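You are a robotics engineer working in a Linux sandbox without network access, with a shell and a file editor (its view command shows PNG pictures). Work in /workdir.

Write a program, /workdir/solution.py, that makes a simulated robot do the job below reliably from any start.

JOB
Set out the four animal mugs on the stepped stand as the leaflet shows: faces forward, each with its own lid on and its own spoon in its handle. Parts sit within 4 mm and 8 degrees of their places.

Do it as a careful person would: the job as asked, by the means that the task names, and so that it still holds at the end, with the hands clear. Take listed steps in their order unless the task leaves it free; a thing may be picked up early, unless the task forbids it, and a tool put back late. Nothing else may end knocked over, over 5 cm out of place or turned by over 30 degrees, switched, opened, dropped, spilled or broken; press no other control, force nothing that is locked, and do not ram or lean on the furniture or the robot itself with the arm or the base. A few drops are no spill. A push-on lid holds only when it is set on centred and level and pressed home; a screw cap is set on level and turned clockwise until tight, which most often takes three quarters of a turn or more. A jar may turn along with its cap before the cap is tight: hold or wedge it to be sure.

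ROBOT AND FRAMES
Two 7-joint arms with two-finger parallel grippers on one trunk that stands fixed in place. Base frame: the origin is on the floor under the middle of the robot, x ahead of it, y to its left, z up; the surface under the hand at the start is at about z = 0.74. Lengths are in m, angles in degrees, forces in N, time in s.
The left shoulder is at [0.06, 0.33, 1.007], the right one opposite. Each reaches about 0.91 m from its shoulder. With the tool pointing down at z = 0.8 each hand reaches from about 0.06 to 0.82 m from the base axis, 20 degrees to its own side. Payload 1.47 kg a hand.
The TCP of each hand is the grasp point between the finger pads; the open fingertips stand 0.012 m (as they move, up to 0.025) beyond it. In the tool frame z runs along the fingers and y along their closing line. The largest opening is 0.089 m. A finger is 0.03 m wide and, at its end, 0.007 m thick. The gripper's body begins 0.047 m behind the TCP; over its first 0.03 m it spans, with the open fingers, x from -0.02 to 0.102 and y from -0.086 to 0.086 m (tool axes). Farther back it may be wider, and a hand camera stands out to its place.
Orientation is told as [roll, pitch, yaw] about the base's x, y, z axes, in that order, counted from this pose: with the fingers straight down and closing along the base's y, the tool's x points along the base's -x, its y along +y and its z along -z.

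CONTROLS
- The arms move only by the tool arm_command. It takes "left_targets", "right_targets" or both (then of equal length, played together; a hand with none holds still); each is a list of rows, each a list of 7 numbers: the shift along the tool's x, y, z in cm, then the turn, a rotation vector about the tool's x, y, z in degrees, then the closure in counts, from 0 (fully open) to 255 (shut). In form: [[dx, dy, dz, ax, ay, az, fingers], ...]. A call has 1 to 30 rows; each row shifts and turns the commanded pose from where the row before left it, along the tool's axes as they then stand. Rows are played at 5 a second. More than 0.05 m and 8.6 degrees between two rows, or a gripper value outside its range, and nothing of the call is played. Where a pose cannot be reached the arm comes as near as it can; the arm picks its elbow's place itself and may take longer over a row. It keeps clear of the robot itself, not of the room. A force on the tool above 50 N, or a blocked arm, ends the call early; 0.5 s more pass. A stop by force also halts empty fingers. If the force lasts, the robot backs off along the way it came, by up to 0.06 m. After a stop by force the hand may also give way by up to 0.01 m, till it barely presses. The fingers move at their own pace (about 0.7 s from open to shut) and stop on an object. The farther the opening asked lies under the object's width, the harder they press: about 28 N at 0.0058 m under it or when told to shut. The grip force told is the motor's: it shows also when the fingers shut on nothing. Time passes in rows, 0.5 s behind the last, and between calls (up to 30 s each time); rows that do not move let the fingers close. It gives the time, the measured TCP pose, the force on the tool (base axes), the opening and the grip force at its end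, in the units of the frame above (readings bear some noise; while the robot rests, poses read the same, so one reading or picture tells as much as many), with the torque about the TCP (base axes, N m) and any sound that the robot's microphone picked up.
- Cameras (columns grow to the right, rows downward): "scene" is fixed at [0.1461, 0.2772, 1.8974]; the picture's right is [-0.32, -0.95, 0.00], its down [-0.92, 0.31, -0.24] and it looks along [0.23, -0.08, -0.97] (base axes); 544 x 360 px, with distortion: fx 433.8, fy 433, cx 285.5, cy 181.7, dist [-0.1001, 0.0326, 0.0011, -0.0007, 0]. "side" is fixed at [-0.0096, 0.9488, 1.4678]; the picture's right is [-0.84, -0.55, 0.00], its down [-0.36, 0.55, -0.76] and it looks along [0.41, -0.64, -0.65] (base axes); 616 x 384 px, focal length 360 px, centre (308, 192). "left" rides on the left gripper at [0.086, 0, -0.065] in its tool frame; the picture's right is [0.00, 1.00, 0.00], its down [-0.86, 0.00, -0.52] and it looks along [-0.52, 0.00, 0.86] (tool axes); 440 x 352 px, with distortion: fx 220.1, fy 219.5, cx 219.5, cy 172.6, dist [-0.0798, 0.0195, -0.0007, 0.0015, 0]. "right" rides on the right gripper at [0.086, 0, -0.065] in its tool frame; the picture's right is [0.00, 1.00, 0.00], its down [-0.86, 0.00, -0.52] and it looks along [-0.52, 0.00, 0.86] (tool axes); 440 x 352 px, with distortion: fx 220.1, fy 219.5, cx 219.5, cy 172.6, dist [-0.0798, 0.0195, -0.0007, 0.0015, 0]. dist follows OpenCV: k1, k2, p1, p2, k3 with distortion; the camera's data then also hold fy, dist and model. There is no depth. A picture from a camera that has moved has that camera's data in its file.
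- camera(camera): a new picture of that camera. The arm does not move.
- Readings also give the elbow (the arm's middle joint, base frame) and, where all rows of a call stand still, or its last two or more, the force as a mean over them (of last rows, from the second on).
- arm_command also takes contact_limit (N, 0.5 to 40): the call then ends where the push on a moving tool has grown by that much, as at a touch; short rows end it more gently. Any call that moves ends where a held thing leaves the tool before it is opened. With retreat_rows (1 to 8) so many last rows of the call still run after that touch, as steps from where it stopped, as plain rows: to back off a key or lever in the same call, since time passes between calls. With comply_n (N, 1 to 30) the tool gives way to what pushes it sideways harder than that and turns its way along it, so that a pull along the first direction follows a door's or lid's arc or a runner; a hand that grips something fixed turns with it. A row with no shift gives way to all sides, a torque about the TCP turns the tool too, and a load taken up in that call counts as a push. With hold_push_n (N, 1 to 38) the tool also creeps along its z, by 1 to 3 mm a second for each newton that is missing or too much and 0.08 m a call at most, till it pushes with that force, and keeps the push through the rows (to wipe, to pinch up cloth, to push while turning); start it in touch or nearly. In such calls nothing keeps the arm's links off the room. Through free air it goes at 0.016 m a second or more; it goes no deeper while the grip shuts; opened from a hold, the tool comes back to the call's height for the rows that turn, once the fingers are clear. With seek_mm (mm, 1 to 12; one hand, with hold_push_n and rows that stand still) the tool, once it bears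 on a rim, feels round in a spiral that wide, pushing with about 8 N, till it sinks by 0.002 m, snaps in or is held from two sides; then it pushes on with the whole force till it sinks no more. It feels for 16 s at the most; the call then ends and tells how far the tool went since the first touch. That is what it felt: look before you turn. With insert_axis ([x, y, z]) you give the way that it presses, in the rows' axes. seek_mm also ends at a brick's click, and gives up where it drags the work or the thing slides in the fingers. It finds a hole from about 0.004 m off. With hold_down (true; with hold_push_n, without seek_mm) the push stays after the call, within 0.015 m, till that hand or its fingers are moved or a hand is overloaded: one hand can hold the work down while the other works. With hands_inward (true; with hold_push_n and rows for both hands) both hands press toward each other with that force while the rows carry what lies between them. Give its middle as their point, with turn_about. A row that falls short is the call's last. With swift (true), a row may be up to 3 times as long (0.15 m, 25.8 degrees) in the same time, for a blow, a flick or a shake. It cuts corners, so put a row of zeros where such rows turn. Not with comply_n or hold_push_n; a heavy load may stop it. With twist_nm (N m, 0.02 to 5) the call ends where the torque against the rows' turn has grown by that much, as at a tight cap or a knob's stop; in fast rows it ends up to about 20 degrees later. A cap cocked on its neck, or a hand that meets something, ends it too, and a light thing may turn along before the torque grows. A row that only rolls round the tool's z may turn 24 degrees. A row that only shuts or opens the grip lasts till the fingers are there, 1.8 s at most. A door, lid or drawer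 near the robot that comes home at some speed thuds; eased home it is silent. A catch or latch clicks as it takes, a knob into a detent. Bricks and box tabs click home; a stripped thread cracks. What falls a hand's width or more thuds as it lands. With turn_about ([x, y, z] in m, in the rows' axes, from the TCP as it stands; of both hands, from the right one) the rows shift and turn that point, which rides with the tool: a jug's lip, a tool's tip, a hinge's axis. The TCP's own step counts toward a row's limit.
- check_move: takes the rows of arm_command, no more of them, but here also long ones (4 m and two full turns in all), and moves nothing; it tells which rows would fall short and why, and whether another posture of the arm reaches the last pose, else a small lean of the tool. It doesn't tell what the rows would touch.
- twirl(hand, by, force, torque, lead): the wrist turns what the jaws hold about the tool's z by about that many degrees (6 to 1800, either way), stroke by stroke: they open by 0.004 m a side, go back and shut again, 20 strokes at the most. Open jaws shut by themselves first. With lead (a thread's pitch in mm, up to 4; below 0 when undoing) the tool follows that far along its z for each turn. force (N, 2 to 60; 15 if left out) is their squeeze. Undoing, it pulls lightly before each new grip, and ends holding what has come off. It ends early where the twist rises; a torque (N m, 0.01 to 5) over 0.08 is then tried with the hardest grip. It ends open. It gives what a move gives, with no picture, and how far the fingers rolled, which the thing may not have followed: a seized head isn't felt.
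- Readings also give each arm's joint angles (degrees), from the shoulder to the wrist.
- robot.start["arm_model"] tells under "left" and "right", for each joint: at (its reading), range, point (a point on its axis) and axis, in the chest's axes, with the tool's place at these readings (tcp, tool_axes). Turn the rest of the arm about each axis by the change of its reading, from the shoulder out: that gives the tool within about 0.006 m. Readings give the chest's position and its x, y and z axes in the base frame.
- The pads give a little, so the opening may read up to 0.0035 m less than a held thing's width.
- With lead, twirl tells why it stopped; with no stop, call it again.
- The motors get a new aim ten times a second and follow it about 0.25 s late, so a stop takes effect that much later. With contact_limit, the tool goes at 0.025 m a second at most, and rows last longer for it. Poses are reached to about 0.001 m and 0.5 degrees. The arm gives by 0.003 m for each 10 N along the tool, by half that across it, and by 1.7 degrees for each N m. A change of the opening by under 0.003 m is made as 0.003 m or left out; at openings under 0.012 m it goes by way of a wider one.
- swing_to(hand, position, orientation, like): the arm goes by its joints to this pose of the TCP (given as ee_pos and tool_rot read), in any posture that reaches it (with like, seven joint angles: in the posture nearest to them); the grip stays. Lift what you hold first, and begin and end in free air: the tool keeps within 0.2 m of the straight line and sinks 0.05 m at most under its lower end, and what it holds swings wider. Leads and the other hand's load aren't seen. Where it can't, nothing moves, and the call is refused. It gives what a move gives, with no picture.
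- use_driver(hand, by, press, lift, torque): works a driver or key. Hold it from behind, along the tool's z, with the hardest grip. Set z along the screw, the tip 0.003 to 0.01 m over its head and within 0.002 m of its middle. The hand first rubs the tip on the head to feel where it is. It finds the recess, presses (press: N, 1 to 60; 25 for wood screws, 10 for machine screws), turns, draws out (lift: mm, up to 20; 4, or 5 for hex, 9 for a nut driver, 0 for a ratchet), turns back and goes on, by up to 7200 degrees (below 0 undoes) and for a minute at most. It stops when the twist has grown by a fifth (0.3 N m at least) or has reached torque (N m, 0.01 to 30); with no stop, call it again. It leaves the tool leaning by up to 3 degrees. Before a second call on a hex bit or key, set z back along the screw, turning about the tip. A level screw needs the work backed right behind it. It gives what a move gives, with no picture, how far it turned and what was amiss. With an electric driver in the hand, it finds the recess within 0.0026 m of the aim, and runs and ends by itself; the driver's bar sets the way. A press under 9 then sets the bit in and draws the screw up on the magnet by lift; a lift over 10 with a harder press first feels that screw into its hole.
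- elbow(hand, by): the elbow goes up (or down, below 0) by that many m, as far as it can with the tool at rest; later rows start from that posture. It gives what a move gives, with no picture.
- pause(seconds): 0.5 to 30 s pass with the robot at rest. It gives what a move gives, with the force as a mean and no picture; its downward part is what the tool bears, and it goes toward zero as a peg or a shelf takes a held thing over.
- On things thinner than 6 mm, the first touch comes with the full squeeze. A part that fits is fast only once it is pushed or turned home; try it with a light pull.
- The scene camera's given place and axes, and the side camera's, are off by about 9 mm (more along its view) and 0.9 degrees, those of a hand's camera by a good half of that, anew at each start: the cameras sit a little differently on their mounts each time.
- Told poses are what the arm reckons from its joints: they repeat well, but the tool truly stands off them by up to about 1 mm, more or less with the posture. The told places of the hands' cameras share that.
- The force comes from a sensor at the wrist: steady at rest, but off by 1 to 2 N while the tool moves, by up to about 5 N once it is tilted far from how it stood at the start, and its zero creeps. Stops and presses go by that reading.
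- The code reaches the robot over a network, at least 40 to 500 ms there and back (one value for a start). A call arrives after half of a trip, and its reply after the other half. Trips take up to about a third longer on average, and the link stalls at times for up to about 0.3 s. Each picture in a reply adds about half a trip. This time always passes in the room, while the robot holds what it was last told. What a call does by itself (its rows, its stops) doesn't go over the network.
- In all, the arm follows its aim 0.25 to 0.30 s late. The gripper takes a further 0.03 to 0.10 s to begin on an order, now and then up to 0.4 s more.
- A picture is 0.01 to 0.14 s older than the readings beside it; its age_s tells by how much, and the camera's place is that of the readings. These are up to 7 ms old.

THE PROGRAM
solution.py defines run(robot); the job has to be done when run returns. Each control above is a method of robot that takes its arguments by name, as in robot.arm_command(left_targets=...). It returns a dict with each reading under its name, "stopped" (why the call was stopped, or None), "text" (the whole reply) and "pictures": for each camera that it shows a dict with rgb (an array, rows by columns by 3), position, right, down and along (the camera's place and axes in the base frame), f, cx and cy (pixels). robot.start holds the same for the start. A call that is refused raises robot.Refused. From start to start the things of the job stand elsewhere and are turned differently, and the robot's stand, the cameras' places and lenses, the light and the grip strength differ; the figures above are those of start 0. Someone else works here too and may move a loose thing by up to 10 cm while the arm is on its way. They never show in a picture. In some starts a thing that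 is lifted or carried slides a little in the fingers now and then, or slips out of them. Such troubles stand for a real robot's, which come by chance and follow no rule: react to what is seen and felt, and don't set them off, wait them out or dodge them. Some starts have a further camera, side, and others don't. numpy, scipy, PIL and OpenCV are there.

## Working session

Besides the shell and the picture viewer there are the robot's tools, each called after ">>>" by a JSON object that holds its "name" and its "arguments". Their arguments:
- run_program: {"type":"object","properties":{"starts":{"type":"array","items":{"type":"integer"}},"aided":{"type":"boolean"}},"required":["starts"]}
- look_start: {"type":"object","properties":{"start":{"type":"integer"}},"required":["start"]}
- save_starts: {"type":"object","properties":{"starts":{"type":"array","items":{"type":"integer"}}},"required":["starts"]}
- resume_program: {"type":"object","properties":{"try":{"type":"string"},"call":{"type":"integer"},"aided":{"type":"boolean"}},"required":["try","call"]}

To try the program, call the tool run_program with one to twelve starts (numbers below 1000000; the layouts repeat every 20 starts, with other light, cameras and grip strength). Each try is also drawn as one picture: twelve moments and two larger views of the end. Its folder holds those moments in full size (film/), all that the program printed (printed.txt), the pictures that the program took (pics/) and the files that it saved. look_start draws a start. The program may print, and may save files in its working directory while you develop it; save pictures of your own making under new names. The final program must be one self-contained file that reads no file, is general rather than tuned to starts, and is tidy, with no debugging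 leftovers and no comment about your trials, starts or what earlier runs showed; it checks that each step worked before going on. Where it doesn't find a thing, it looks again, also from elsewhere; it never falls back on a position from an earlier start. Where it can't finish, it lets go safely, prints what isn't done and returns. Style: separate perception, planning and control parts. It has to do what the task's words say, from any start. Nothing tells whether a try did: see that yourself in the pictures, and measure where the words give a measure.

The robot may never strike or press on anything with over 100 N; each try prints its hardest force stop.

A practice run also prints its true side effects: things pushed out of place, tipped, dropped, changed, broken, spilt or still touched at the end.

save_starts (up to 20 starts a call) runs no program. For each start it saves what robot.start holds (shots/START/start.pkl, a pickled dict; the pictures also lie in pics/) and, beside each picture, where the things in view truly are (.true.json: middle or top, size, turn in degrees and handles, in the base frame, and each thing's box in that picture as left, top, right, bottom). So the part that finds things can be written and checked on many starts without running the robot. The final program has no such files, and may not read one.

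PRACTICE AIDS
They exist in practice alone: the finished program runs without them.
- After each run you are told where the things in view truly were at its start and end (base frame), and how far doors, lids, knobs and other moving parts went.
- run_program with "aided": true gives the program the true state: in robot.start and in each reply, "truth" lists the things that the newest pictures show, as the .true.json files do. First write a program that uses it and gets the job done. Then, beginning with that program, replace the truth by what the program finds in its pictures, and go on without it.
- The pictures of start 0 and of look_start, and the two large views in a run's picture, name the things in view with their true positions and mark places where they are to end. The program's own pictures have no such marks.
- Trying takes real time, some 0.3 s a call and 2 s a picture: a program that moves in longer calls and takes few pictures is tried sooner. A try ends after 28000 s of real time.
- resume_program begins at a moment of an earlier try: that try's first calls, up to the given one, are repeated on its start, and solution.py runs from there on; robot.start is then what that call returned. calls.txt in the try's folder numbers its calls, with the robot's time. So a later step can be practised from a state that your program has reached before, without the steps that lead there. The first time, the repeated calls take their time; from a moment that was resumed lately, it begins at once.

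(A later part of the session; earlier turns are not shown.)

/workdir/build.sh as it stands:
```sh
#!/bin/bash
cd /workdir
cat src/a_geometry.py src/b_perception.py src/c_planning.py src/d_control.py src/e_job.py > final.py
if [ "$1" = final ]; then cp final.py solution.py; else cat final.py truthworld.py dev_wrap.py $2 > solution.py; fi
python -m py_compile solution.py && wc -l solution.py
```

```bash
cd /workdir && cat src/c_planning.py
```

```text
# =============================================================================
# Planning
# =============================================================================

class Arm:
    """Kinematics of one arm, solved with the upper arm's roll held at zero."""

    def __init__(self, model, chest):
        self.zero = np.radians(model["at"])
        self.limits = np.radians(model["range"]) + np.array([6, -6]) * DEG
        self.limits[3, 0] = 32 * DEG  # the elbow stays bent, so that short moves stay precise
        self.points = np.array(model["point"]) + chest
        self.axes = unit(np.array(model["axis"], float))
        self.cross = np.array([np.cross(np.eye(3), axis) for axis in self.axes])
        self.tool = shift(*(np.array(model["tcp"]) + chest))
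        self.tool[:3, :3] = Rotation.from_matrix(np.array(model["tool_axes"]).T).as_matrix()
        self.shoulder = self.points[0]
        self.sense = np.sign(self.axes[0, 2])

    def forward(self, joints):
        """Tool poses, and each joint's point and axis, for rows of joint angles."""
        moved = np.tile(np.eye(4), (len(joints), 1, 1))
        points, axes = [], []
        for j, (point, axis, cross) in enumerate(zip(self.points, self.axes, self.cross)):
            points.append(carry(moved, point))
            axes.append(moved[:, :3, :3] @ axis)
            angle = (joints[:, j] - self.zero[j])[:, None, None]
            step = np.tile(np.eye(4), (len(joints), 1, 1))
            step[:, :3, :3] += np.sin(angle) * cross + (1 - np.cos(angle)) * (cross @ cross)
            step[:, :3, 3] = point - step[:, :3, :3] @ point
            moved = moved @ step
        return moved @ self.tool, np.stack(points, 1), np.stack(axes, 1)

    def solve(self, poses, seed=None):
        """Joint angles for a stack of tool poses, and which of them are within reach."""
        joints = np.zeros((len(poses), 7))
        if seed is None:
            wrist = carry(poses, np.array([0, 0, -0.247])) - self.shoulder
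            bearing = np.arctan2(wrist[:, 1], wrist[:, 0])
            yaw = np.arctan2(-poses[:, 0, 1], poses[:, 1, 1])
            joints[:] = 0, 0.2, 0, 1.9, 0, 1.1, 0
            joints[:, 0] = self.sense * bearing
            joints[:, 6] = self.sense * wrap(np.pi - yaw + bearing)
        else:
            joints[:] = seed
        miss = np.ones(len(poses))
        busy = np.arange(len(poses))
        for _ in range(25):
            tool, points, axes = self.forward(joints[busy])
            error = np.c_[poses[busy, :3, 3] - tool[:, :3, 3],
                          0.3 * rotvec_of(poses[busy] @ inverse(tool))]
            miss[busy] = np.linalg.norm(error, axis=1)
            rates = np.concatenate([np.cross(axes, tool[:, None, :3, 3] - points), 0.3 * axes], 2)
            rates[:, 2] = 0
            normal = rates.transpose(0, 2, 1) @ rates + 1e-4 * np.eye(6)
            step = (rates @ np.linalg.solve(normal, error[..., None]))[..., 0]
            joints[busy] += step / np.maximum(1, np.abs(step).max(1, keepdims=True) / 0.4)
            busy = busy[miss[busy] > 1e-4]
            if not len(busy):
                break
        if seed is None:
            joints[:, 6] = wrap(joints[:, 6])
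        return joints, (miss < 5e-4) & self.allows(joints)

    def allows(self, joints):
        within = ((joints > self.limits[:, 0]) & (joints < self.limits[:, 1])).all(1)
        unfolded = (joints[:, 3] < 166 * DEG) & (joints[:, 5] > 8 * DEG) & (np.abs(joints[:, 4]) < 95 * DEG)
        return within & unfolded


def hand_points(opening):
    """Points on the hand in the tool frame: the fingers and the bulk behind them."""
    fingers = [finger_points(opening, side) for side in (-1, 1)]
    palm = grid((-0.03, 0, 0.03), (-0.04, -0.02, 0, 0.02, 0.04), (-0.06,))
    camera = grid((0.045, 0.064, 0.083, 0.102), (-0.024, -0.008, 0.008, 0.024), (-0.047, -0.09))
    wrist = [circle(0, 0, z, 0.055, 10) for z in (-0.09, -0.12, -0.16, -0.2, -0.25)]
    return np.vstack([*fingers, palm, camera, *wrist])


def solid_points(kind):
    """Points on the outside of a part, in its frame."""
    points = []
    for frame, half, rounding in SOLIDS[kind]:
        around = circle(0, 0, 0, 1, 16 if half[0] > 0.02 else 8)
        around[:, :2] = np.sign(np.round(around[:, :2], 6)) * (half[:2] - rounding) + around[:, :2] * rounding
        levels = np.linspace(-half[2], half[2], 2 + int(half[2] / 0.012))
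        points += [carry(frame, around + z * UP) for z in levels]
    return np.vstack(points)


@dataclass(frozen=True)
class Handling:
    """How a kind of part is handled."""
    draw: float  # straight way up that frees the fingers from it, or it from its holder
    insert: float  # straight way down into its seat
    stand_off: float  # above the grasp, where the hand looks before it goes in
    hover: float  # above the goal, where it looks before it sets the part down


HANDLING = {"mug": Handling(0.04, 0.012, 0.08, 0.03), "lid": Handling(0.03, 0.014, 0.07, 0.045),
            "spoon": Handling(0.038, 0.057, 0.06, 0.078), "lying spoon": Handling(0.055, 0.038, 0.08, 0.05),
            **dict.fromkeys(("face-up mug", "face-down mug", *LOOSE_LIDS), Handling(0.06, 0.015, 0.1, 0.04))}


@dataclass(frozen=True, eq=False)
class Grasp:
    tool: np.ndarray  # the tool's pose in the part's frame
    width: float  # between the pads
    opening: float  # of the fingers on the way in and out
    cost: float


def pinch(spot, yaw, lean, pad, depth, width, opening, cost):
    """The grasp that brings a spot of a part so far across the pads and up from their tips; angles in degrees."""
    tool = shift(*spot) @ turn(z=yaw * DEG) @ turn(y=lean * DEG) @ FINGERS_DOWN
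    return Grasp(tool @ shift(-pad, 0, depth - tip_reach(width)), width, opening, cost + abs(lean) / 12)


def face_pinches(ways):
    """Grasps of a lid by its top and its underside, from the given sides."""
    width = 0.0155
    return [Grasp(turn(z=way * DEG) @ shift(0.023, 0, 0.007) @ turn(y=-90 * DEG) @ turn(z=side * DEG)
                  @ shift(z=-tip_reach(width)), width, 0.036, 3 + abs(way % 180 - 90) / 40)
            for way in ways for side in (90, -90)]


def righting_pinches(height, holds, width):
    """Grasps across a lying part. To stand it up, the hand leans toward its top and grips with the pads' corners."""
    halfway = 42  # from this lean, it leans about as far to the other side at the end
    return [pinch((0, y, height), 90 * side, lean * side, -0.005 * side * np.sign(lean), 0.009, width, WIDE_OPEN,
                  (abs(lean - halfway) - abs(lean)) / 12) for side in (1, -1) for y, lean in holds]


def grasps_of(kind):
    """The ways to take a part."""
    leans = (0, -12, 12, -24, 24, -36, 36)
    if kind == "mug":
        return [pinch(0.060 * UP, yaw + side, lean, 0, 0.0176, 0.073, WIDE_OPEN, 0.5 * (side == 0) + abs(yaw) / 60)
                for yaw in range(-50, 51, 10) for side in (180, 0) for lean in leans]
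    if kind in ("lid", "askew lid"):
        askew = kind == "askew lid"
        holds = [(lean, -np.clip(lean, -36, 36) / 3100) for lean in leans + (-50, 50, -64, 64) * askew]
        by_knob = [pinch(0.030 * UP, yaw + side, lean, pad, 0.008, 0.017, 0.040, abs(yaw) / 12)
                   for yaw in (0, -12, 12, -28, 28) for side in (180, 0) for lean, pad in holds]
        return by_knob + face_pinches([*range(50, 131, 10), *range(230, 311, 10)]) * askew
    if kind == "upturned lid":
        across = righting_pinches(0.025, [(0, lean) for lean in (-20, 0, 28, 38, 48, 58)], 0.077)
        spun = [replace(hold, tool=turn(z=spin * DEG) @ inverse(LID_LAID) @ hold.tool, cost=hold.cost + abs(spin) / 10)
                for spin in (0, -30, 30, -60, 60, 90) for hold in across]
        return [replace(hold, tool=LID_LAID @ hold.tool) for hold in spun + face_pinches(range(250, 291, 10))]
    if kind == "spoon":
        hiding = 6  # from this lean on, the fingers hide ever more of the stem from the camera
        return [pinch(0.095 * UP, side, lean, 0, 0.012, 0.0063, 0.028, 0.3 * (side == 180) + max(0, lean / hiding - 1))
                for side in (180, 0) for lean in leans + (-6, 6, -18, 18, -30, 30, -44, 44)]
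    if kind == "lying spoon":
        holds = ((0, 0), (-0.02, 0), (-0.04, 0), (0.01, 24), (0.01, 36), (0.01, 45))
        return [pinch((0, y, 0.0033), 90 * side, lean * side, -0.0135 * side * (lean > 0), 0.0018, 0.0063, 0.031,
                      -lean / 12) for side in (1, -1) for y, lean in holds]
    holds = ((-0.01, -20), (-0.01, 0), (0, 0), (0.007, 34), (0.007, 45), (0.007, 56))
    return righting_pinches(MUG_RADIUS, holds, 0.074)


def raised(tools, height):
    """Tool poses that are moved up as steeply as they can be without moving across the pads."""
    poses, across = tools.copy(), tools[..., :3, 1]
    poses[..., :3, 3] += height * unit(UP - across[..., 2:] * across)
    return poses


@dataclass
class Transfer:
    side: str
    grasp: Grasp
    goal: np.ndarray
    cost: float


def look_pose(target, yaw, elevation, distance, pitch=0.0):
    """The tool pose whose camera sees the target along yaw and down by elevation; pitch lifts the fingers."""
    camera = turn(z=yaw) @ turn(y=elevation + CAMERA_TILT - 90 * DEG) @ FINGERS_DOWN @ CAMERA_ON_TOOL
    camera[:3, 3] = target
    return camera @ shift(z=-distance) @ turn(x=-pitch) @ inverse(CAMERA_ON_TOOL)


def tool_pose(x, y, z, yaw, lean=0):
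    """A tool pose with the fingers down or leaning toward the camera; the angles are in degrees."""
    return upright(x, y, z, yaw * DEG) @ turn(y=lean * DEG) @ FINGERS_DOWN


# Where each hand waits while the other works, and from where it overlooks the table, high above all on it.
PARKING = {"left": tool_pose(0.22, 0.68, 1.13, 200), "right": tool_pose(0.22, -0.66, 1.13, 150)}
OVERVIEWS = {
    "right": [tool_pose(0.30, -0.08, 1.18, 0, 3), tool_pose(0.42, 0.05, 1.18, -90, 6),
              tool_pose(0.55, -0.22, 1.2, 180, 26), tool_pose(0.50, 0.02, 1.2, 180, 26)],
    "left": [tool_pose(0.30, 0.26, 1.18, 20, 3), tool_pose(0.30, 0.58, 1.18, 5, 3),
             tool_pose(0.55, 0.64, 1.2, 180, 26), tool_pose(0.55, 0.40, 1.2, 180, 26),
             tool_pose(0.50, 0.15, 1.2, 180, 26), tool_pose(0.42, -0.05, 1.18, 130, 26)],
}


@dataclass
class Sight:
    """A wish for a view; see look_pose. `slack` is the play in yaw, and the subject does not count as in the way."""
    target: np.ndarray
    yaw: float
    elevation: float
    distance: float
    pitch: float = 0.0
    slack: float = 40 * DEG
    subject: tuple = None


class Planner:
    TRAVEL_GAP = 0.022
    GRASP_GAP = 0.003

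    def __init__(self, world, arms):
        self.world, self.arms = world, arms

    def rate(self, side, part, grasps, pose, rise):
        """What each grasp costs with the part at a pose and up to `rise` above it; inf if it is no good."""
        arm = self.arms[side]
        tools = pose @ np.array([g.tool for g in grasps])
        low, good = arm.solve(tools)
        high, reached = arm.solve(raised(tools, rise), low)
        lean = np.arccos(np.clip(-tools[:, 2, 2], -1, 1))
        good &= reached & (lean < 70 * DEG) & (np.abs(tools[:, 2, 1]) < np.sin(56 * DEG))
        cost = np.full(len(grasps), np.inf)
        if good.any():
            others, chosen = self.world.known([part]), list(itertools.compress(grasps, good))
            opened, shut = np.swapaxes([(hand_points(g.opening), hand_points(g.width)) for g in chosen], 0, 1)
            lowest = 0.005 * (part.kind == "lying spoon")  # the fingers all but touch what it lies on
            stages = [(shut, lowest)] + [(opened, z) for z in np.linspace(lowest, rise, 3)]
            gap = np.min([clearance(carry(raised(tools[good], z), points), others) for points, z in stages], axis=0)
            stretch = np.maximum(0, 1 - np.minimum(low, high)[good, 3] / (62 * DEG))
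            wound = np.maximum(0, np.abs(low[good, 6]) / (150 * DEG) - 1)
            cramped = np.maximum(0, 1 - gap / 0.015)
            flat = np.maximum(0, lean[good] / (56 * DEG) - 1)
            cost[good] = np.where(gap > self.GRASP_GAP, 6 * stretch + 15 * (wound + flat) + 5 * cramped ** 2, np.inf)
        return cost

    def rate_pick(self, side, part, grasps, pose):
        return self.rate(side, part, grasps, pose, self.draw_of(part.kind, pose))

    def rate_place(self, side, part, grasps, pose):
        return self.rate(side, part, grasps, pose, max(HANDLING[part.kind].insert, HANDLING[part.kind].draw))

    @staticmethod
    def draw_of(kind, pose):
        """How far a part is lifted straight up; a spoon sits deeper in a handle than in the block."""
        seated = kind == "spoon" and pose[2, 3] > TABLE + LOW_STEP
        return HANDLING[kind].insert if seated else HANDLING[kind].draw

    def above(self, side, tool, least, wish):
        """A pose `wish` above the tool's; at the arm's limit, one that is lower or nearer the shoulder."""
        arm = self.arms[side]
        inward = unit((arm.shoulder - tool[:3, 3]) * (1, 1, 0))
        steps = grid(np.linspace(max(wish, least), least, 4), (0, 0.25, 0.5, -0.25))
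        poses = np.array([shift(*(z * UP + k * (z - least) * inward)) @ tool for z, k in steps])
        good = arm.solve(poses)[1]
        return poses[np.argmax(good)] if good.any() else poses[-1]

    def transfer(self, part, goals, handicaps):
        """The best way to bring a part to one of the goals, or else to a spot from where that can be done."""
        grasps = grasps_of(part.kind)
        own = np.array([g.cost for g in grasps])
        picks = {s: own + self.rate_pick(s, part, grasps, part.pose) for s in self.arms}
        if not np.isfinite(list(picks.values())).any() or (part.kind in FALLEN and self.pinned(part)):
            raise NoWay(f"no way to take the {part}")
        places = {s: np.array([self.rate_place(s, part, grasps, goal) for goal in goals]) for s in self.arms}
        options = [Transfer(s, grasps[np.argmin(costs)], goal,
                            costs.min() + handicaps[s] + 3 * tilt_of(goal @ part.laid))
                   for s in self.arms for goal, costs in zip(goals, picks[s] + places[s])]
        best = min(options, key=lambda option: option.cost)
        if not np.isfinite(best.cost):
            best = self.relay(part, grasps, picks, {s: own + places[s].min(0) for s in self.arms}) or best
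        if not np.isfinite(best.cost):
            raise Setback(f"no way to bring the {part} to its place")
        return best

    def pinned(self, part):
        """Whether a mug would be in the way of lifting a part straight up."""
        points = carry(part.pose, np.vstack([piece.points for piece in shape_of(part.kind, part.animal).pieces]))
        lifted = points + np.arange(0.006, 0.07, 0.006)[:, None, None] * UP
        return clearance(lifted, self.world.mugs_around(part), table=False).min() < -0.004

    def aside_goals(self, part):
        """Where a part can be put out of the way, or be let go so that it comes upright."""
        if part.kind == "spoon":
            return self.world.empty_sockets()
        if part.kind == "lying spoon":
            return [seat @ turn(z=yaw * DEG) @ inverse(SPOON_LAID)
                    for seat in self.world.empty_sockets()[:2] for yaw in range(0, 360, 30)]
        ends = {"askew lid": [np.eye(4), lid_on_edge(50 * DEG), lid_on_edge(50 * DEG) @ turn(z=np.pi)],
                "upturned lid": [lid_on_edge(50 * DEG), lid_on_edge(65 * DEG)]}.get(part.kind, [np.eye(4)])
        poses = [pose for side in self.arms for pose in self.resting_poses(part, [side])]
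        return [pose @ end @ inverse(part.laid) for end in ends for pose in poses]

    def free_spots(self, part):
        """Spots where a part can wait: empty handles and sockets for a spoon, else room amid the things."""
        others = self.world.known([part])
        if part.kind == "spoon":
            return np.reshape(self.world.empty_handles() + self.world.empty_sockets(), (-1, 4, 4))[:, :3, 3]
        corners = np.array(self.world.first_spots + self.world.spots(), np.float32)
        outline = cv2.convexHull(corners)
        spots = grid(*(np.arange(lo, hi, 0.03) for lo, hi in zip(corners.min(0), corners.max(0))), [TABLE])
        spots = spots[[cv2.pointPolygonTest(outline, (float(x), float(y)), False) > 0 for x, y, _ in spots]]
        room = np.vstack([circle(0, 0, z, r, 12) for z in (0.012, 0.06) for r in (0.015, 0.045)])
        return spots[clearance(spots[:, None] + room, others, table=False) > 0.03]

    def resting_poses(self, part, sides):
        """Level poses at a few free spots that the given arms reach with ease."""
        spots = self.free_spots(part)
        strain = sum(np.abs(np.linalg.norm((spots - self.arms[s].shoulder)[:, :2], axis=1) - 0.45) for s in sides)
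        easiest = spots[np.argsort(strain)[:12]]
        return [upright(*spot, yaw * DEG) for spot in easiest[::1 + len(easiest) // 5] for yaw in range(0, 360, 60)]

    def relay(self, part, grasps, picks, places):
        """A transfer to a spot on the table from where one of the arms can finish."""
        options = []
        for first, second in itertools.product(self.arms, repeat=2):
            ins = [i for i in np.argsort(picks[first])[:4] if np.isfinite(picks[first][i])]
            outs = [i for i in np.argsort(places[second])[:4] if np.isfinite(places[second][i])]
            for pose in self.resting_poses(part, (first, second)) if ins and outs else []:
                down = picks[first][ins] + self.rate_place(first, part, [grasps[i] for i in ins], pose)
                on = places[second][outs] + self.rate_pick(second, part, [grasps[i] for i in outs], pose)
                options.append(Transfer(first, grasps[ins[np.argmin(down)]], pose, down.min() + on.min()))
        return min(options, key=lambda option: option.cost, default=None)

    def viewpoints(self, sight, handicaps):
        """Arms and free poses with a clear sight of the target, the most like the wish first."""
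        changes = grid(np.linspace(-sight.slack, sight.slack, 9), np.array([0, 10, 20, 30, -10]) * DEG,
                       (0, 0.04, 0.09, 0.15))
        poses = np.array([look_pose(sight.target, sight.yaw + a, sight.elevation + e, sight.distance + d, sight.pitch)
                          for a, e, d in changes])
        good = clearance(carry(poses, hand_points(WIDE_OPEN)), self.world.known()) > 0.028
        costs = np.abs(changes) @ (1, 1.5, 6)
        if sight.subject is not None:
            eyes = (poses @ CAMERA_ON_TOOL)[:, None, None, :3, 3]
            ends = np.vstack([circle(*sight.target, 0.03, 6), sight.target])[:, None]
            lines = ends + (eyes - ends) * np.linspace(0.05, 0.8, 30)[:, None]
            blocked = (clearance(lines, self.world.known(sight.subject), table=False) < 0.002).mean(1)
            good &= blocked < 0.5
            costs += 4 * blocked
        options = [(costs[i] + handicap / 5, side, poses[i]) for side, handicap in handicaps.items()
                   for i in np.flatnonzero(good & self.arms[side].solve(poses)[1])]
        return [option[1:] for option in sorted(options, key=lambda option: option[0])]

    def route(self, side, start, joints, goal, points, without=(), stride=70 * DEG):
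        """A low, clear way: straight up, swings by the joints of up to a stride each, straight down to the goal.

        Returns the tool poses at its corners, each with the joints that it is swung to
        or None for a straight move.
        """
        arm, things = self.arms[side], self.world.known(without)
        goal_joints, reached = arm.solve(goal[None])
        if not reached[0]:
            raise Setback(f"the {side} arm cannot reach that pose")

        def gap_of(poses):
            return clearance(carry(poses, points), things).min()

        def exits(pose, seed):
            """Poses above a pose, to or from which a straight move is clear."""
            inward = unit((arm.shoulder - pose[:3, 3]) * (1, 1, 0))
            steps = grid((0, 0.02, 0.04, 0.06, 0.09, 0.12, 0.16, 0.2, 0.25, 0.3), (0, 0.3, -0.3))
            poses = np.array([shift(*(z * (UP + k * inward))) @ pose for z, k in steps])
            solved, good = arm.solve(poses, seed)
            least = min(gap_of(pose[None]) - 0.001, 0.012)
            found = {}
            for (z, _), via, angles in zip(steps[good], poses[good], solved[good]):
                if z not in found and gap_of(blend(pose, via, np.linspace(0, 1, 2 + int(z / 0.02)))) > least:
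                    found[z] = z, via, angles
            return list(found.values()) or [(0.0, pose, seed)]

        def swing(a, b):
            count = 3 + int(np.abs((b - a) * (1, 1, 1, 1, 0.4, 0.4, 0.25)).max() / 0.035)
            return arm.forward(np.linspace(a, b, count))[0]

        best = None
        pairs = itertools.product(exits(start, joints), exits(goal, goal_joints[0]))
        for out, into in sorted(pairs, key=lambda pair: pair[0][0] + pair[1][0]):
            gap = gap_of(swing(out[2], into[2]))
            if best is None or gap > best[0]:
                best = gap, [out, into]
            if gap > self.TRAVEL_GAP:
                break
        gap, (out, into) = best
        stops = [out[2], into[2]]
        if gap < self.TRAVEL_GAP:
            for lean, bend in ((-15, 115), (-35, 125)):
                between = (out[2] + into[2]) / 2
                between[1:6] = np.array([lean, 0, bend, 0, 180 + lean - bend]) * DEG
                detour = min(gap_of(swing(out[2], between)), gap_of(swing(between, into[2])))
                if detour > gap:
                    gap, stops = detour, [out[2], between, into[2]]
        if gap < 0.008:
            raise Setback(f"no clear way for the {side} hand")
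        corners = [(out[1], None)] if out[0] else []
        for a, b in zip(stops, stops[1:]):
            legs = np.linspace(a, b, 2 + int(np.abs((b - a) * (1, 1, 1, 1, 0.5, 0.5, 0.5)).max() / stride))[1:]
            corners += zip(arm.forward(legs)[0], legs)
        corners[-1] = into[1], into[2]
        return corners + ([(goal, None)] if into[0] else [])
```

```bash
cd /workdir && cat src/d_control.py; sed -n 1,200p src/e_job.py
```

```text
# =============================================================================
# Control
# =============================================================================

class Hand:
    """One arm and its gripper. Rows continue from the commanded pose, so that is tracked."""

    def __init__(self, robot, side):
        self.robot, self.side = robot, side
        self.reply = robot.start
        self.aim = self.pose
        self.counts = 0
        self.parked = False

    def reading(self, name):
        return self.reply[f"{self.side}_{name}"]

    @property
    def pose(self):
        pose = shift(*self.reading("ee_pos"))
        pose[:3, :3] = Rotation.from_euler("xyz", self.reading("tool_rot"), degrees=True).as_matrix()
        return pose @ FINGERS_DOWN

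    @property
    def joints(self):
        return np.radians(self.reading("joint angles"))

    @property
    def width(self):
        return self.reading("grip_width")

    def call(self, control, **arguments):
        try:
            self.reply = getattr(self.robot, control)(**arguments)
        except self.robot.Refused as refusal:
            raise Refusal(f"the {self.side} arm refused {control}: {refusal}") from None
        return self.reply["stopped"]

    def settle(self):
        self.call("pause", seconds=0.5)

    def rows_to(self, goal, stride):
        distance, angle = apart(self.aim, goal)
        count = int(max(distance / stride, angle / (8 * DEG))) + 1
        poses = blend(self.aim, goal, np.linspace(0, 1, count + 1))
        steps = inverse(poses[:-1]) @ poses[1:]
        return np.c_[100 * steps[:, :3, 3], np.degrees(rotvec_of(steps)), np.full(count, self.counts)].tolist()

    def slide(self, goal, stride=0.03, touch=None, rest=True):
        """Moves straight to a pose. With `touch` (N) it ends at a contact; tells whether it met one."""
        rows = self.rows_to(goal, stride) + [[0, 0, 0, 0, 0, 0, self.counts]] * (2 if rest else 0)
        limit = {"contact_limit": touch} if touch else {}
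        self.parked = False
        for first in range(0, len(rows), 30):
            stopped = self.call("arm_command", **{f"{self.side}_targets": rows[first:first + 30]}, **limit)
            if stopped:
                self.settle()
                self.aim = self.on_line(goal)
                if touch and "force" in stopped:
                    return True
                raise Setback(f"the {self.side} hand was stopped: {stopped}")
        self.arrive(goal)
        return False

    def on_line(self, goal):
        """Where the commanded pose lies after a stop: on its line, as far along as the tool got."""
        way = (goal - self.aim)[:3, 3]
        share = np.clip((self.pose - self.aim)[:3, 3] @ way / max(way @ way, 1e-9), 0, 1)
        aim = blend(self.aim, goal, [share])[0]
        distance, angle = apart(aim, self.pose)
        return aim if distance < 0.002 and angle < 1.5 * DEG else self.pose

    def arrive(self, goal):
        self.aim = goal
        distance, angle = apart(goal, self.pose)
        if distance > 0.008 or angle > 4 * DEG:
            self.settle()
            distance, angle = apart(goal, self.pose)
            if distance > 0.005 or angle > 3 * DEG:
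                self.aim = self.pose
                raise Setback(f"the {self.side} hand fell short of its pose")

    def swing(self, goal, joints):
        orientation = Rotation.from_matrix((goal @ FINGERS_DOWN)[:3, :3]).as_euler("xyz", degrees=True)
        self.parked = False
        stopped = self.call("swing_to", hand=self.side, position=goal[:3, 3].tolist(),
                            orientation=orientation.tolist(), like=np.degrees(joints).tolist())
        if stopped:
            self.settle()
            self.aim = self.pose
            raise Setback(f"the {self.side} hand was stopped: {stopped}")
        self.arrive(goal)

    def follow(self, corners):
        """Goes along a planned route and comes to rest; it does not go on without what it holds."""
        width = self.width
        for pose, joints in corners:
            if self.width < width - PAD_GIVE:
                raise Setback(f"the {self.side} hand has lost its load")
            if joints is None:
                self.slide(pose, stride=0.04, rest=False)
            else:
                self.swing(pose, joints)
        self.settle()

    def set_opening(self, opening):
        counts = int(round(255 * (1 - opening / WIDE_OPEN)))
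        if counts != self.counts:
            self.counts = counts
            self.call("arm_command", **{f"{self.side}_targets": [[0, 0, 0, 0, 0, 0, counts]]})

    def picture(self):
        return self.robot.camera(camera=self.side)["pictures"][self.side]


# =============================================================================
# The job
# =============================================================================

class Rig:
    """The two hands with their cameras; one works while the other waits aside."""

    def __init__(self, robot):
        self.hands = {side: Hand(robot, side) for side in ("left", "right")}
        chest = np.array(robot.start["chest position"])
        arms = {side: Arm(robot.start["arm_model"][side], chest) for side in self.hands}
        self.world = World([arm.shoulder for arm in arms.values()])
        self.planner, self.perception = Planner(self.world, arms), Perception(self.world)
        self.glare = dict.fromkeys(self.hands, 0.0)

    def handicaps(self):
        """What speaks against each hand: that it is parked, or that its pictures are washed out."""
        return {side: hand.parked + 6 * ramp(self.glare[side], 0.1, 0.3) for side, hand in self.hands.items()}

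    def fly(self, hand, goal, load=None):
        points = hand_points(hand.width)
        if load:
            points = np.vstack([points, carry(inverse(hand.pose) @ load.pose, solid_points(load.kind))])
        try:
            hand.follow(self.planner.route(hand.side, hand.aim, hand.joints, goal, points, [load]))
        except Refusal:
            hand.follow(self.planner.route(hand.side, hand.aim, hand.joints, goal, points, [load], 20 * DEG))

    def park(self, hand):
        if not hand.parked:
            self.fly(hand, PARKING[hand.side])
            hand.parked = True

    def rise(self):
        """Lifts the working hand above all that may have come near it."""
        for hand in self.hands.values():
            if not hand.parked:
                with contextlib.suppress(Setback):
                    hand.slide(self.planner.above(hand.side, hand.aim, 0, TABLE + 0.2 - hand.aim[2, 3]))

    def visit(self, hand, goal, opening=WIDE_OPEN):
        """Takes an empty hand to a pose, where it looks. The fingers are as narrow as may be on the way."""
        for other in self.hands.values():
            if other is not hand:
                self.park(other)
        if opening < hand.width:
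            hand.set_opening(opening)
        self.fly(hand, goal)
        hand.set_opening(opening)
        return self.look(hand)

    def look(self, hand):
        view = View(self.perception.cameras[hand.side], hand.picture(), hand.pose, hand.width)
        self.glare[hand.side] += 0.3 * (1 - view.legible.sum() / view.free.sum() - self.glare[hand.side])
        return view

    def look_at(self, sight, side=None):
        """A list with one view that is like the wished one, or with none if there is no such view."""
        handicaps = {side: 0} if side else self.handicaps()
        for side, pose in self.planner.viewpoints(sight, handicaps)[:24:6]:
            with contextlib.suppress(Setback):
                return [self.visit(self.hands[side], pose)]
        return []


class Scout:
    """Chooses where to look, until what is needed has been seen."""

    def __init__(self, rig):
        self.rig, self.world, self.perception = rig, rig.world, rig.perception
        self.faced = set()  # the lids whose front is known
        self.checked = set()  # pairs of a part and a neighbour that has been searched for on its account

    def overlook(self):
        views = []
        for side, poses in OVERVIEWS.items():
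            for pose in poses:
                with contextlib.suppress(Setback):
                    views.append(self.rig.visit(self.rig.hands[side], pose))
        if not views:
            raise Setback("no hand can look over the table")
        return views

    def comb(self, views):
        """Looks at the table patch by patch, from other sides, for as long as something is missing."""
        for yaw, x in ((45, 0.35), (200, 0.6), (-60, 0.5)):
            if not self.world.missing():
                return
            for y in (-0.25, 0.05, 0.35, 0.65):
                views += self.rig.look_at(Sight(np.array([x, y, TABLE]), yaw * DEG, 70 * DEG, 0.46))
            self.perception.find_missing(views)

    def survey(self):
        """Finds all things and calibrates the cameras on them."""
        views = self.overlook()
        self.perception.find_missing(views)
        if self.world.stand.pose is None or self.world.leaflet.pose is None:
            self.comb(views)
        if self.world.stand.pose is None:
            raise Setback("the stand is nowhere to be seen")
        spots = np.array([part.pose[:3, 3] for part in self.world.known() if part.kind in ("lid", "stand")])
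        for side, target in (("left", self.world.stand.pose[:3, 3] + 0.04 * UP), ("right", spots.mean(0))):
            for yaw in (90, 180, 270, 0):
                views += self.rig.look_at(Sight(target, yaw * DEG, 60 * DEG, 0.36), side)
        self.perception.calibrate(views)
        self.perception.find_missing(views)
        self.comb(views)
        self.world.first_spots = self.world.spots()

    def find_again(self, thing, spot):
        """Searches for a thing that may have left its place: around a spot at first, then everywhere."""
        self.rig.rise()
        views, lost_before = [], {t for t in self.world.missing() if (t.sort, t.animal) != (thing.sort, thing.animal)}
        for yaw in (0, 90, 180, 270):
            views += self.rig.look_at(Sight(np.append(spot, TABLE + 0.06), yaw * DEG, 62 * DEG, 0.32))
            if len(views) > 1:
                self.forget_unseen(views, [thing])
                self.perception.find_missing(views, spot)
                self.perception.find_fallen(views, [thing.sort], spot)
                if lost_before.issuperset(self.world.missing()):
                    return
        self.find_loose(views, [part for part in self.world.missing() if part not in lost_before])
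        if not lost_before.issuperset(self.world.missing()):
            self.search(views, [thing])

    def find_loose(self, views, things):
        """Looks closely at the places where the lids among the things may have come to rest at an angle."""
        for lid in [thing for thing in things if thing.kind == "lid"]:
            mug = self.world.base_of(lid)
            on_mug = [] if mug.pose is None else [mug.pose[:3, 3] + (MUG_HEIGHT + 0.012) * UP]
            for place in self.perception.hiding_places(views, lid) + on_mug:
                close = [view for yaw in range(45, 360, 90)
                         for view in self.rig.look_at(Sight(place, yaw * DEG, 66 * DEG, 0.24))]
                if len(close) > 1 and self.perception.find_loose_lid(close, lid, place):
                    for neighbour in self.world.mugs_around(self.world.stand_in(lid)):
                        self.perception.recognise(close, neighbour)
                    break

    def search(self, views, doubted=()):
        """Searches the whole table for what is missing, whether it stands or lies."""
        views += self.overlook()
        self.forget_unseen(views, doubted)
        self.perception.find_missing(views)
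        self.perception.find_fallen(views)
        self.comb(views)
        self.perception.find_fallen(views)
        self.find_loose(views, self.world.missing())

    def search_afresh(self):
        """Finds the fallen parts anew, and searches again for those that are missing."""
        for thing in self.world.known():
            if thing.kind in FALLEN:
                spot, thing.pose = thing.pose[:2, 3], None
                self.find_again(thing, spot)
        if set(self.world.missing()).intersection(self.world.parts):
            self.search([])

    def forget_unseen(self, views, things):
        for thing in things:
            if thing.pose is not None and not self.perception.recognise(views, thing):
                self.forget(thing)

    def forget(self, thing):
        for rider in self.world.riders(thing):
            self.forget(rider)
        self.faced.discard(thing)
        thing.pose = None

    def look_at_face(self, part, height, distance, pitch=0.0, behind=False):
        """Looks at the front or the back of a part."""
        yaw = yaw_of(part.pose) + (270 if behind else 90) * DEG
        subject = part, self.world.support(part, part.pose)
        sight = Sight(part.pose[:3, 3] + height * UP, yaw, 48 * DEG, distance, pitch, 32 * DEG, subject)
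        views = self.rig.look_at(sight)
        for view in views:
            self.mind_neighbours(view, part)
        return views

    def mind_neighbours(self, view, part):
        """Checks in a view that the things around a part are where they were."""
        for thing in self.world.known([part]):
            if (thing.kind in ("mug", "lid", "block") and apart(thing.pose, part.pose)[0] < 0.25
                    and (part, thing) not in self.checked and self.perception.belies(view, thing)):
                self.checked.add((part, thing))
                raise Astray(thing)

    def study_lid(self, lid):
        """Tells a lid's front from its back by the marks on its ears."""
        marks = {False: [], True: []}
        for distance, behind in itertools.product((0.12, 0.17), marks):
            for view in self.look_at_face(lid, 0.02, distance, 20 * DEG, behind):
                if not self.perception.measure([view], lid):
                    raise Astray(lid)
                marks[behind] += mark_strengths(view, lid, self.world.known())
            front, back = (np.mean(strengths or UNSEEN_MARKS) for strengths in marks.values())
            if all(marks.values()) and abs(front - back) > 0.3:
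                break
        if not any(marks.values()):
```

```bash
cd /workdir && sed -n 201,535p src/e_job.py
```

```text
            raise Setback(f"the ears of the {lid} are not in sight")
        if back > front:
            lid.pose = lid.pose @ turn(z=np.pi)
        self.faced.add(lid)

    def study_spoon(self, spoon):
        """Sees a spoon and its holder from the side that the hand's own view does not show; gives that view."""
        holder = self.world.support(spoon, spoon.pose)
        for behind in (False, True):
            views = self.look_at_face(spoon, 0.06, 0.22, behind=behind)
            if views and not self.perception.recognise(views, holder):
                raise Astray(holder)
            if self.perception.shows(views, spoon):
                return views
        raise Astray(spoon)

    def study(self, part):
        """Takes the views that a part needs before it is picked up."""
        if part.kind == "lid" and part not in self.faced:
            self.study_lid(part)
        elif part.kind == "spoon":
            self.study_spoon(part)
        elif part.kind in ("block", *FALLEN) and part.sort != "lid" and part.pose is not None:
            views = self.look_at_face(part, 0.01, 0.2) + self.look_at_face(part, 0.01, 0.2, behind=True)
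            if not self.perception.measure(views, part):
                raise Astray(part)

    def confirm(self, view, part):
        """Checks in a hand's view from above that a part is where it is believed to be, and measures it."""
        if part.kind != "spoon" and not self.perception.measure(
                [view], part, UNTURNED if part.kind == "lid" else STANDING):
            raise Astray(part)
        self.mind_neighbours(view, part)

    def confirm_base(self, view, part, base):
        """Checks and measures, in a hand's view from above, the thing on which a held part is to be set."""
        if (part.kind, base.kind) == ("spoon", "mug"):
            self.perception.measure_mouth(view, base)
        else:
            self.perception.measure([view], base, UNTURNED)
        if self.perception.belies(view, base):
            raise Astray(base)

    def verify(self, hand, part):
        """Measures a part that a hand has just set down; where it seems off, with a second view."""
        if part.kind in LOOSE_LIDS:  # it settles once it is let go
            self.forget(part)
            raise Astray(self.world.part("lid", part.animal), hand.pose)
        if part.kind in FALLEN and tilt_of(part.pose) > 45 * DEG:
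            lying, part = part, self.world.part(part.sort, part.animal)
            part.pose, lying.pose = lying.pose @ lying.laid, None
        holder = self.world.support(part, part.pose)
        if part.kind == "spoon" and holder.kind == "mug":
            self.perception.measure_nudge([self.rig.look(hand)] + self.study_spoon(part), holder, part)
        elif part.kind in ("spoon", *FALLEN):
            self.study(part)
        else:
            views = [self.rig.look(hand)] if part.kind == "mug" else self.look_at_face(part, 0.02, 0.2, 10 * DEG)
            if not self.perception.measure(views, part) or self.world.misfit(part) > NEAT:
                views += self.look_at_face(part, 0.03, 0.2, 10 * DEG, behind=part.kind == "lid")
                if not self.perception.measure(views, part):
                    raise Astray(part)

    def review(self):
        """Checks the display from the front and the back; gives the parts that neither view shows."""
        stand = self.world.stand
        if stand.pose is None:
            raise Setback("the stand is nowhere to be seen")
        views = [view for yaw in (90, 270) for view in self.rig.look_at(
            Sight(stand.pose[:3, 3] + 0.09 * UP, yaw_of(stand.pose) + yaw * DEG, 55 * DEG, 0.3))]
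        for mug in self.world.riders(stand):
            if mug.kind == "mug" and len(views) > 1:
                self.perception.measure_knock(views, mug)
        return [part for part in self.world.parts
                if part.pose is not None and not any(self.perception.shows([view], part) for view in views)]


class Handler:
    """Picks parts up and sets them down, checking each step."""
    PROBES = (0, 0.003, -0.003, 0.0055, -0.0055)  # along the line of sight, where a held spoon's tip is unsure

    def __init__(self, rig, scout):
        self.rig, self.scout = rig, scout
        self.world, self.planner, self.perception = rig.world, rig.planner, rig.perception
        self.grasp = None  # the one in use
        self.grip = None  # the held part's pose in the tool frame
        self.tries = collections.Counter()  # how often each hand has gone for each part

    def move(self, part, goals):
        """Brings a part to one of the goals, or to a spot on the way there."""
        handicaps = {side: cost + self.tries[part, side] ** 2 / 2 for side, cost in self.rig.handicaps().items()}
        transfer = self.planner.transfer(part, goals, handicaps)
        hand, self.grasp, place = self.rig.hands[transfer.side], transfer.grasp, self.world.place(part, transfer.goal)
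        self.tries[part, hand.side] += 1
        self.reach_for(hand, part)
        origin = self.world.place(part, part.pose)
        try:
            self.lift(hand, part)
            self.set_down(hand, part, place)
        except Exception:
            self.put_back(hand, part, origin)
            raise
        self.let_go(hand, part)
        self.scout.verify(hand, part)

    def reach_for(self, hand, part):
        """Brings the open fingers around a part, with a look before and after the way down."""
        grasp, draw = self.grasp.tool, self.planner.draw_of(part.kind, part.pose)
        planned = part.pose @ grasp
        stand_off = self.planner.above(hand.side, raised(planned, draw), 0, HANDLING[part.kind].stand_off - draw)
        self.scout.confirm(self.rig.visit(hand, stand_off, self.grasp.opening), part)
        if apart(planned, part.pose @ grasp)[1] > 15 * DEG:
            raise Setback(f"the {part} has turned")
        hand.slide(raised(part.pose @ grasp, draw), rest=False)
        try:
            touched = hand.slide(part.pose @ grasp, touch=5)
            self.scout.confirm(self.rig.look(hand), part)
            distance, angle = apart(hand.aim, part.pose @ grasp)
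            if touched or distance > 0.003 or angle > 6 * DEG:
                raise Setback(f"the fingers did not come around the {part}")
        except Setback:
            self.withdraw(hand, part)
            raise

    def holds(self, hand):
        return abs(hand.width - self.grasp.width) < PAD_GIVE

    def feel(self, hand, part):
        """Checks by the fingers' opening that a part is held."""
        part.pose = hand.pose @ self.grip
        if not self.holds(hand):
            raise Astray(part)

    def lift(self, hand, part):
        self.grip, draw = inverse(hand.pose) @ part.pose, self.planner.draw_of(part.kind, part.pose)
        hand.set_opening(0)
        self.feel(hand, part)
        hand.slide(shift(z=draw) @ hand.aim, stride=0.015)
        self.feel(hand, part)

    def watch(self, hand, part):
        """Checks that a part is still held, and measures how."""
        self.feel(hand, part)
        view = self.rig.look(hand)
        self.perception.measure_held(view, part, hand.pose)
        self.grip = inverse(hand.pose) @ part.pose
        return view

    def set_down(self, hand, part, place):
        """Carries a held part to a place and lowers it until it is felt and seen to sit there."""
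        handling, part.pose = HANDLING[part.kind], hand.pose @ self.grip
        hover = self.planner.above(hand.side, place.pose @ inverse(self.grip), handling.insert, handling.hover)
        self.rig.fly(hand, hover, part)
        for probe in self.PROBES if part.sort == "spoon" else (0, 0, 0):
            view = self.watch(hand, part)
            if place.base is not None:
                self.scout.confirm_base(view, part, place.base)
            goal = place.pose
            touched = self.lower(hand, part, shift(*(probe * np.cross(hand.aim[:3, 1], UP))) @ goal)
            if touched and part.kind == "mug" and level_error(goal, part.pose, TUBE_X) > 0.0012:
                touched = self.lower(hand, part, goal)  # its hold shows best where it touches down
            if touched and self.sits(part, goal):
                seen = part.kind in ("mug", "lid")  # these stay where they were last seen, the others settle
                part.pose = upright(*part.pose[:2, 3], goal[2, 3], yaw_of(part.pose)) if seen else goal
                return
            rise = max(0.003, (goal - part.pose)[2, 3] + handling.insert)
            hand.slide(shift(z=rise) @ hand.aim, stride=0.015, rest=False)
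            hand.slide(hover)
        raise Setback(f"the {part} cannot be set down") if place.base is None else Astray(place.base)

    def lower(self, hand, part, goal):
        """Lowers a held part straight onto a goal; tells whether it touched anything."""
        aim = goal @ inverse(part.pose) @ hand.aim
        touched = (hand.slide(shift(z=HANDLING[part.kind].insert) @ aim, stride=0.005, touch=4)
                   or hand.slide(shift(z=-0.012) @ aim, stride=0.003, touch=2.5))
        self.watch(hand, part)
        return touched

    @staticmethod
    def sits(part, goal):
        height, twist = (part.pose - goal)[2, 3], yaw_of(inverse(goal) @ part.pose)
        if part.sort == "spoon":
            return -0.006 < height < 0.018  # deep enough in its hole to slide home
        if part.kind in FALLEN:
            return abs(height) < 0.008
        return level_error(goal, part.pose) < 0.002 and abs(height) < 0.0035 and abs(twist) < 3 * DEG

    def put_back(self, hand, part, origin):
        """After a setback, returns the part to where it came from, or else lowers it onto what is below."""
        hand.settle()
        if self.holds(hand):
            try:
                self.set_down(hand, part, origin)
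                self.let_go(hand, part)
                return
            except Setback:
                if self.holds(hand):
                    with contextlib.suppress(Setback):
                        hand.slide(shift(z=TABLE - hand.aim[2, 3]) @ hand.aim, stride=0.004, touch=2.5)
        part.pose = origin.pose
        self.scout.faced.discard(part)
        self.let_go(hand, part)
        raise Astray(part, hand.pose)

    def let_go(self, hand, part):
        hand.set_opening(self.grasp.opening)
        self.withdraw(hand, part)

    def withdraw(self, hand, part):
        handling = HANDLING[part.kind]
        hand.slide(raised(hand.aim, handling.draw), rest=False)
        hand.slide(self.planner.above(hand.side, hand.aim, 0, handling.stand_off - handling.draw))


class Job:
    """Sets the parts out in the leaflet's order, and puts right what has gone wrong."""
    STRETCH, PATIENCE = 6, 18  # attempts with one part: at a stretch, and in all
    PASSABLE = 0.9  # the share of the tolerance that will do where a part does not come out neater

    def __init__(self, robot):
        self.rig = Rig(robot)
        self.world, self.scout = self.rig.world, Scout(self.rig)
        self.handler = Handler(self.rig, self.scout)
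        self.attempts = collections.Counter()
        self.troubles = {}  # what last went wrong with each part

    def in_place(self, part, share=1.0):
        """Whether a part has been seen in its place, within a share of the tolerance."""
        return self.world.misfit(part) < share and (part.kind != "lid" or part in self.scout.faced)

    def due(self, part, share):
        """Whether a part is to be moved now: it has fallen, or is not in its place while its base is."""
        if part.pose is None:
            return part not in self.world.missing()
        base = self.world.base_of(part)
        ready = base.pose is not None if part.kind == "mug" else self.in_place(base)
        return ready and not self.in_place(part, share)

    def set_out(self, part, share):
        """Works on a part until it is in its place; the first attempts aim at a share of the tolerance."""
        for attempt in range(min(self.STRETCH, self.PATIENCE - self.attempts[part])):
            if not self.due(part, share if attempt < 3 else self.PASSABLE):
                return
            self.attempts[part] += 1
            try:
                self.advance(part, share)
            except Setback as setback:
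                self.troubles[part] = setback
                if isinstance(setback, NoWay):
                    return
                if isinstance(setback, Astray):
                    self.scout.find_again(setback.thing, setback.spot)

    def advance(self, part, share):
        """Brings a part to its place or, if it has fallen or is hemmed in, to where that can be done next."""
        if part.pose is not None:
            with contextlib.suppress(NoWay):
                self.clear(part)
                self.scout.study(part)
                if not self.in_place(part, share):
                    self.handler.move(part, [self.world.goal_of(part)])
                return
        self.rescue(part)

    def set_out_all(self, kind, share):
        """Sets out the parts of one kind, in two passes: one may only be reached once the others are away."""
        for wanted, part in itertools.product((share, self.PASSABLE), self.world.parts):
            if part.kind == kind:
                self.set_out(part, wanted)

    def clear(self, part):
        for rider in self.world.riders(part)[::-1]:
            self.put_aside(rider)

    def put_aside(self, part):
        """Stands a spoon in the block, or a mug or a lid upright on the table."""
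        self.clear(part)
        self.scout.study(part)
        if part.kind == "lying spoon":
            self.scout.study(self.world.block)
        goals = self.rig.planner.aside_goals(part)
        if not goals:
            raise Setback(f"there is no place for the {part}")
        self.handler.move(part, goals)

    def rescue(self, part):
        """Puts a part aside; the mugs on the stand that hem it in are taken away first, one by one."""
        while part not in self.world.missing():
            thing = self.world.stand_in(part)
            with contextlib.suppress(NoWay):
                self.put_aside(thing)
                return
            self.make_room(thing)
            self.scout.find_again(thing, thing.pose[:2, 3])

    def make_room(self, thing):
        for mug in filter(self.world.on_display, self.world.mugs_around(thing)):
            with contextlib.suppress(NoWay):
                self.put_aside(mug)
                return
        raise NoWay(f"no way to take the {thing}")

    def run(self):
        self.scout.survey()
        for share in (NEAT, self.PASSABLE, self.PASSABLE):
            self.scout.search_afresh()
            for step, kind in enumerate(PART_KINDS):
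                self.set_out_all(kind, share)
                for earlier in PART_KINDS[:step + 1] if step else ():  # a rescue may have undone some of them
                    self.set_out_all(earlier, self.PASSABLE)
            for part in self.scout.review():
                if part.pose is not None:
                    self.scout.find_again(part, part.pose[:2, 3])
            if all(self.in_place(part) for part in self.world.parts):
                return

    def finish(self):
        for hand in self.rig.hands.values():
            with contextlib.suppress(Setback):
                self.rig.park(hand)
        undone = [part for part in self.world.parts if not self.in_place(part)]
        for part in undone:
            reason = "not found" if part in self.world.missing() else self.troubles.get(part, "not set out")
            print(f"Not in place: the {part} ({reason})")
        if not undone:
            print("All parts are in their places.")


def run(robot):
    job = Job(robot)
    try:
        job.run()
    except Exception as trouble:
        print(f"Cannot go on: {trouble}")
    job.finish()
```

```bash
cd /workdir && ./build.sh final && awk 'length>120' solution.py | wc -l && cat chk.py && cat odd.py | head -40
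```

```text
2354 solution.py
0
# end truth check: lines "start: stand x y yaw; then per animal (bunny frog fox koala) mug x y yaw, lid x y yaw, spoon x y yaw" (mm, deg)
import sys,numpy as np
R={'bunny':(-95,60),'frog':(60,60),'fox':(-95,-55),'koala':(60,-55)}
def rot(a): a=np.radians(a); return np.array([[np.cos(a),-np.sin(a)],[np.sin(a),np.cos(a)]])
for l in sys.stdin:
    if not l.strip(): continue
    n,rest=l.split(':'); v=np.array(rest.split(),float).reshape(13,3); s=v[0]; ds=[];ys=[]
    for i,a in enumerate(R):
        ring=s[:2]+rot(s[2])@R[a]; m,li,sp=v[1+3*i:4+3*i]
        ds+=[np.linalg.norm(m[:2]-ring-rot(s[2])@(17.5,0)),np.linalg.norm(li[:2]-ring),np.linalg.norm(sp[:2]-ring-rot(s[2])@(64,0))]
        ys+=[abs((p[2]-s[2]+180)%360-180) for p in (m,li,sp)]
    print(n,'worst mm %.1f (#%d) deg %.0f'%(max(ds),np.argmax(ds),max(ys)),'OK' if max(ds)<4 and max(ys)<8 else 'CHECK')
import sys,re,glob
import numpy as np
def nums(l,key):
    m=re.search(key+r'\[([^\]]*)\]',l); return np.array(m.group(1).split(),float) if m else None
for d in sorted(sum([glob.glob('runs/'+p+'*') for p in sys.argv[1:]],[])):
    print('==',d); last=None
    for l in open(d+'/dev.txt'):
        l=l.rstrip(); show=False
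        if re.search('FAIL|STOP|SETBACK|FIND|NOVIEW|REFUSED|RELAY|Traceback|Error|still missing: \\[.+\\]',l): show=True
        if 'shows' in l and 'review' in l: continue
        e=nums(l,'err'); dd=nums(l,' d')
        if e is not None and l.startswith('  n'):
            yaw=abs((e[3]+90)%180-90) if 'lid' in l else abs(e[3])
            if np.hypot(e[0],e[1])>(3.6 if 'spoon' in l else 2.6) or yaw>(4 if 'lid' in l else 3) or abs(e[2])>5: show=True
        if ' held ' in l and dd is not None and (np.abs(dd[:3]).max()>12 or np.abs(dd[3:]).max()>8): show=True
        if ' marks ' in l:
            v=eval(l[l.index('['):])
            if not v or 0.4<np.mean(v)<0.75: show=True
        if l.startswith('TRUE'):
            bad=[]
            for t in l[5:].split(' | '):
                e=nums(t,' ')
                if np.linalg.norm(e[:3])>2.4 or abs(e[3])>3: bad.append(t)
            print('  TRUE worst:',bad); continue
        if l.startswith('survey'):
            g=[float(x) for x in re.findall(r"': ([\d.]+)",l)]
            if max(g)>0.03: print('  glare',g)
        if l.startswith('PRINT') and ('Not in' in l or 'Cannot' in l or 'Cannot' in l): show=True
        key=re.sub(r'n\d+ p\d+','',l)
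        if show and key!=last: print(re.sub(r'\s+',' ',l)[:190]); last=key
```

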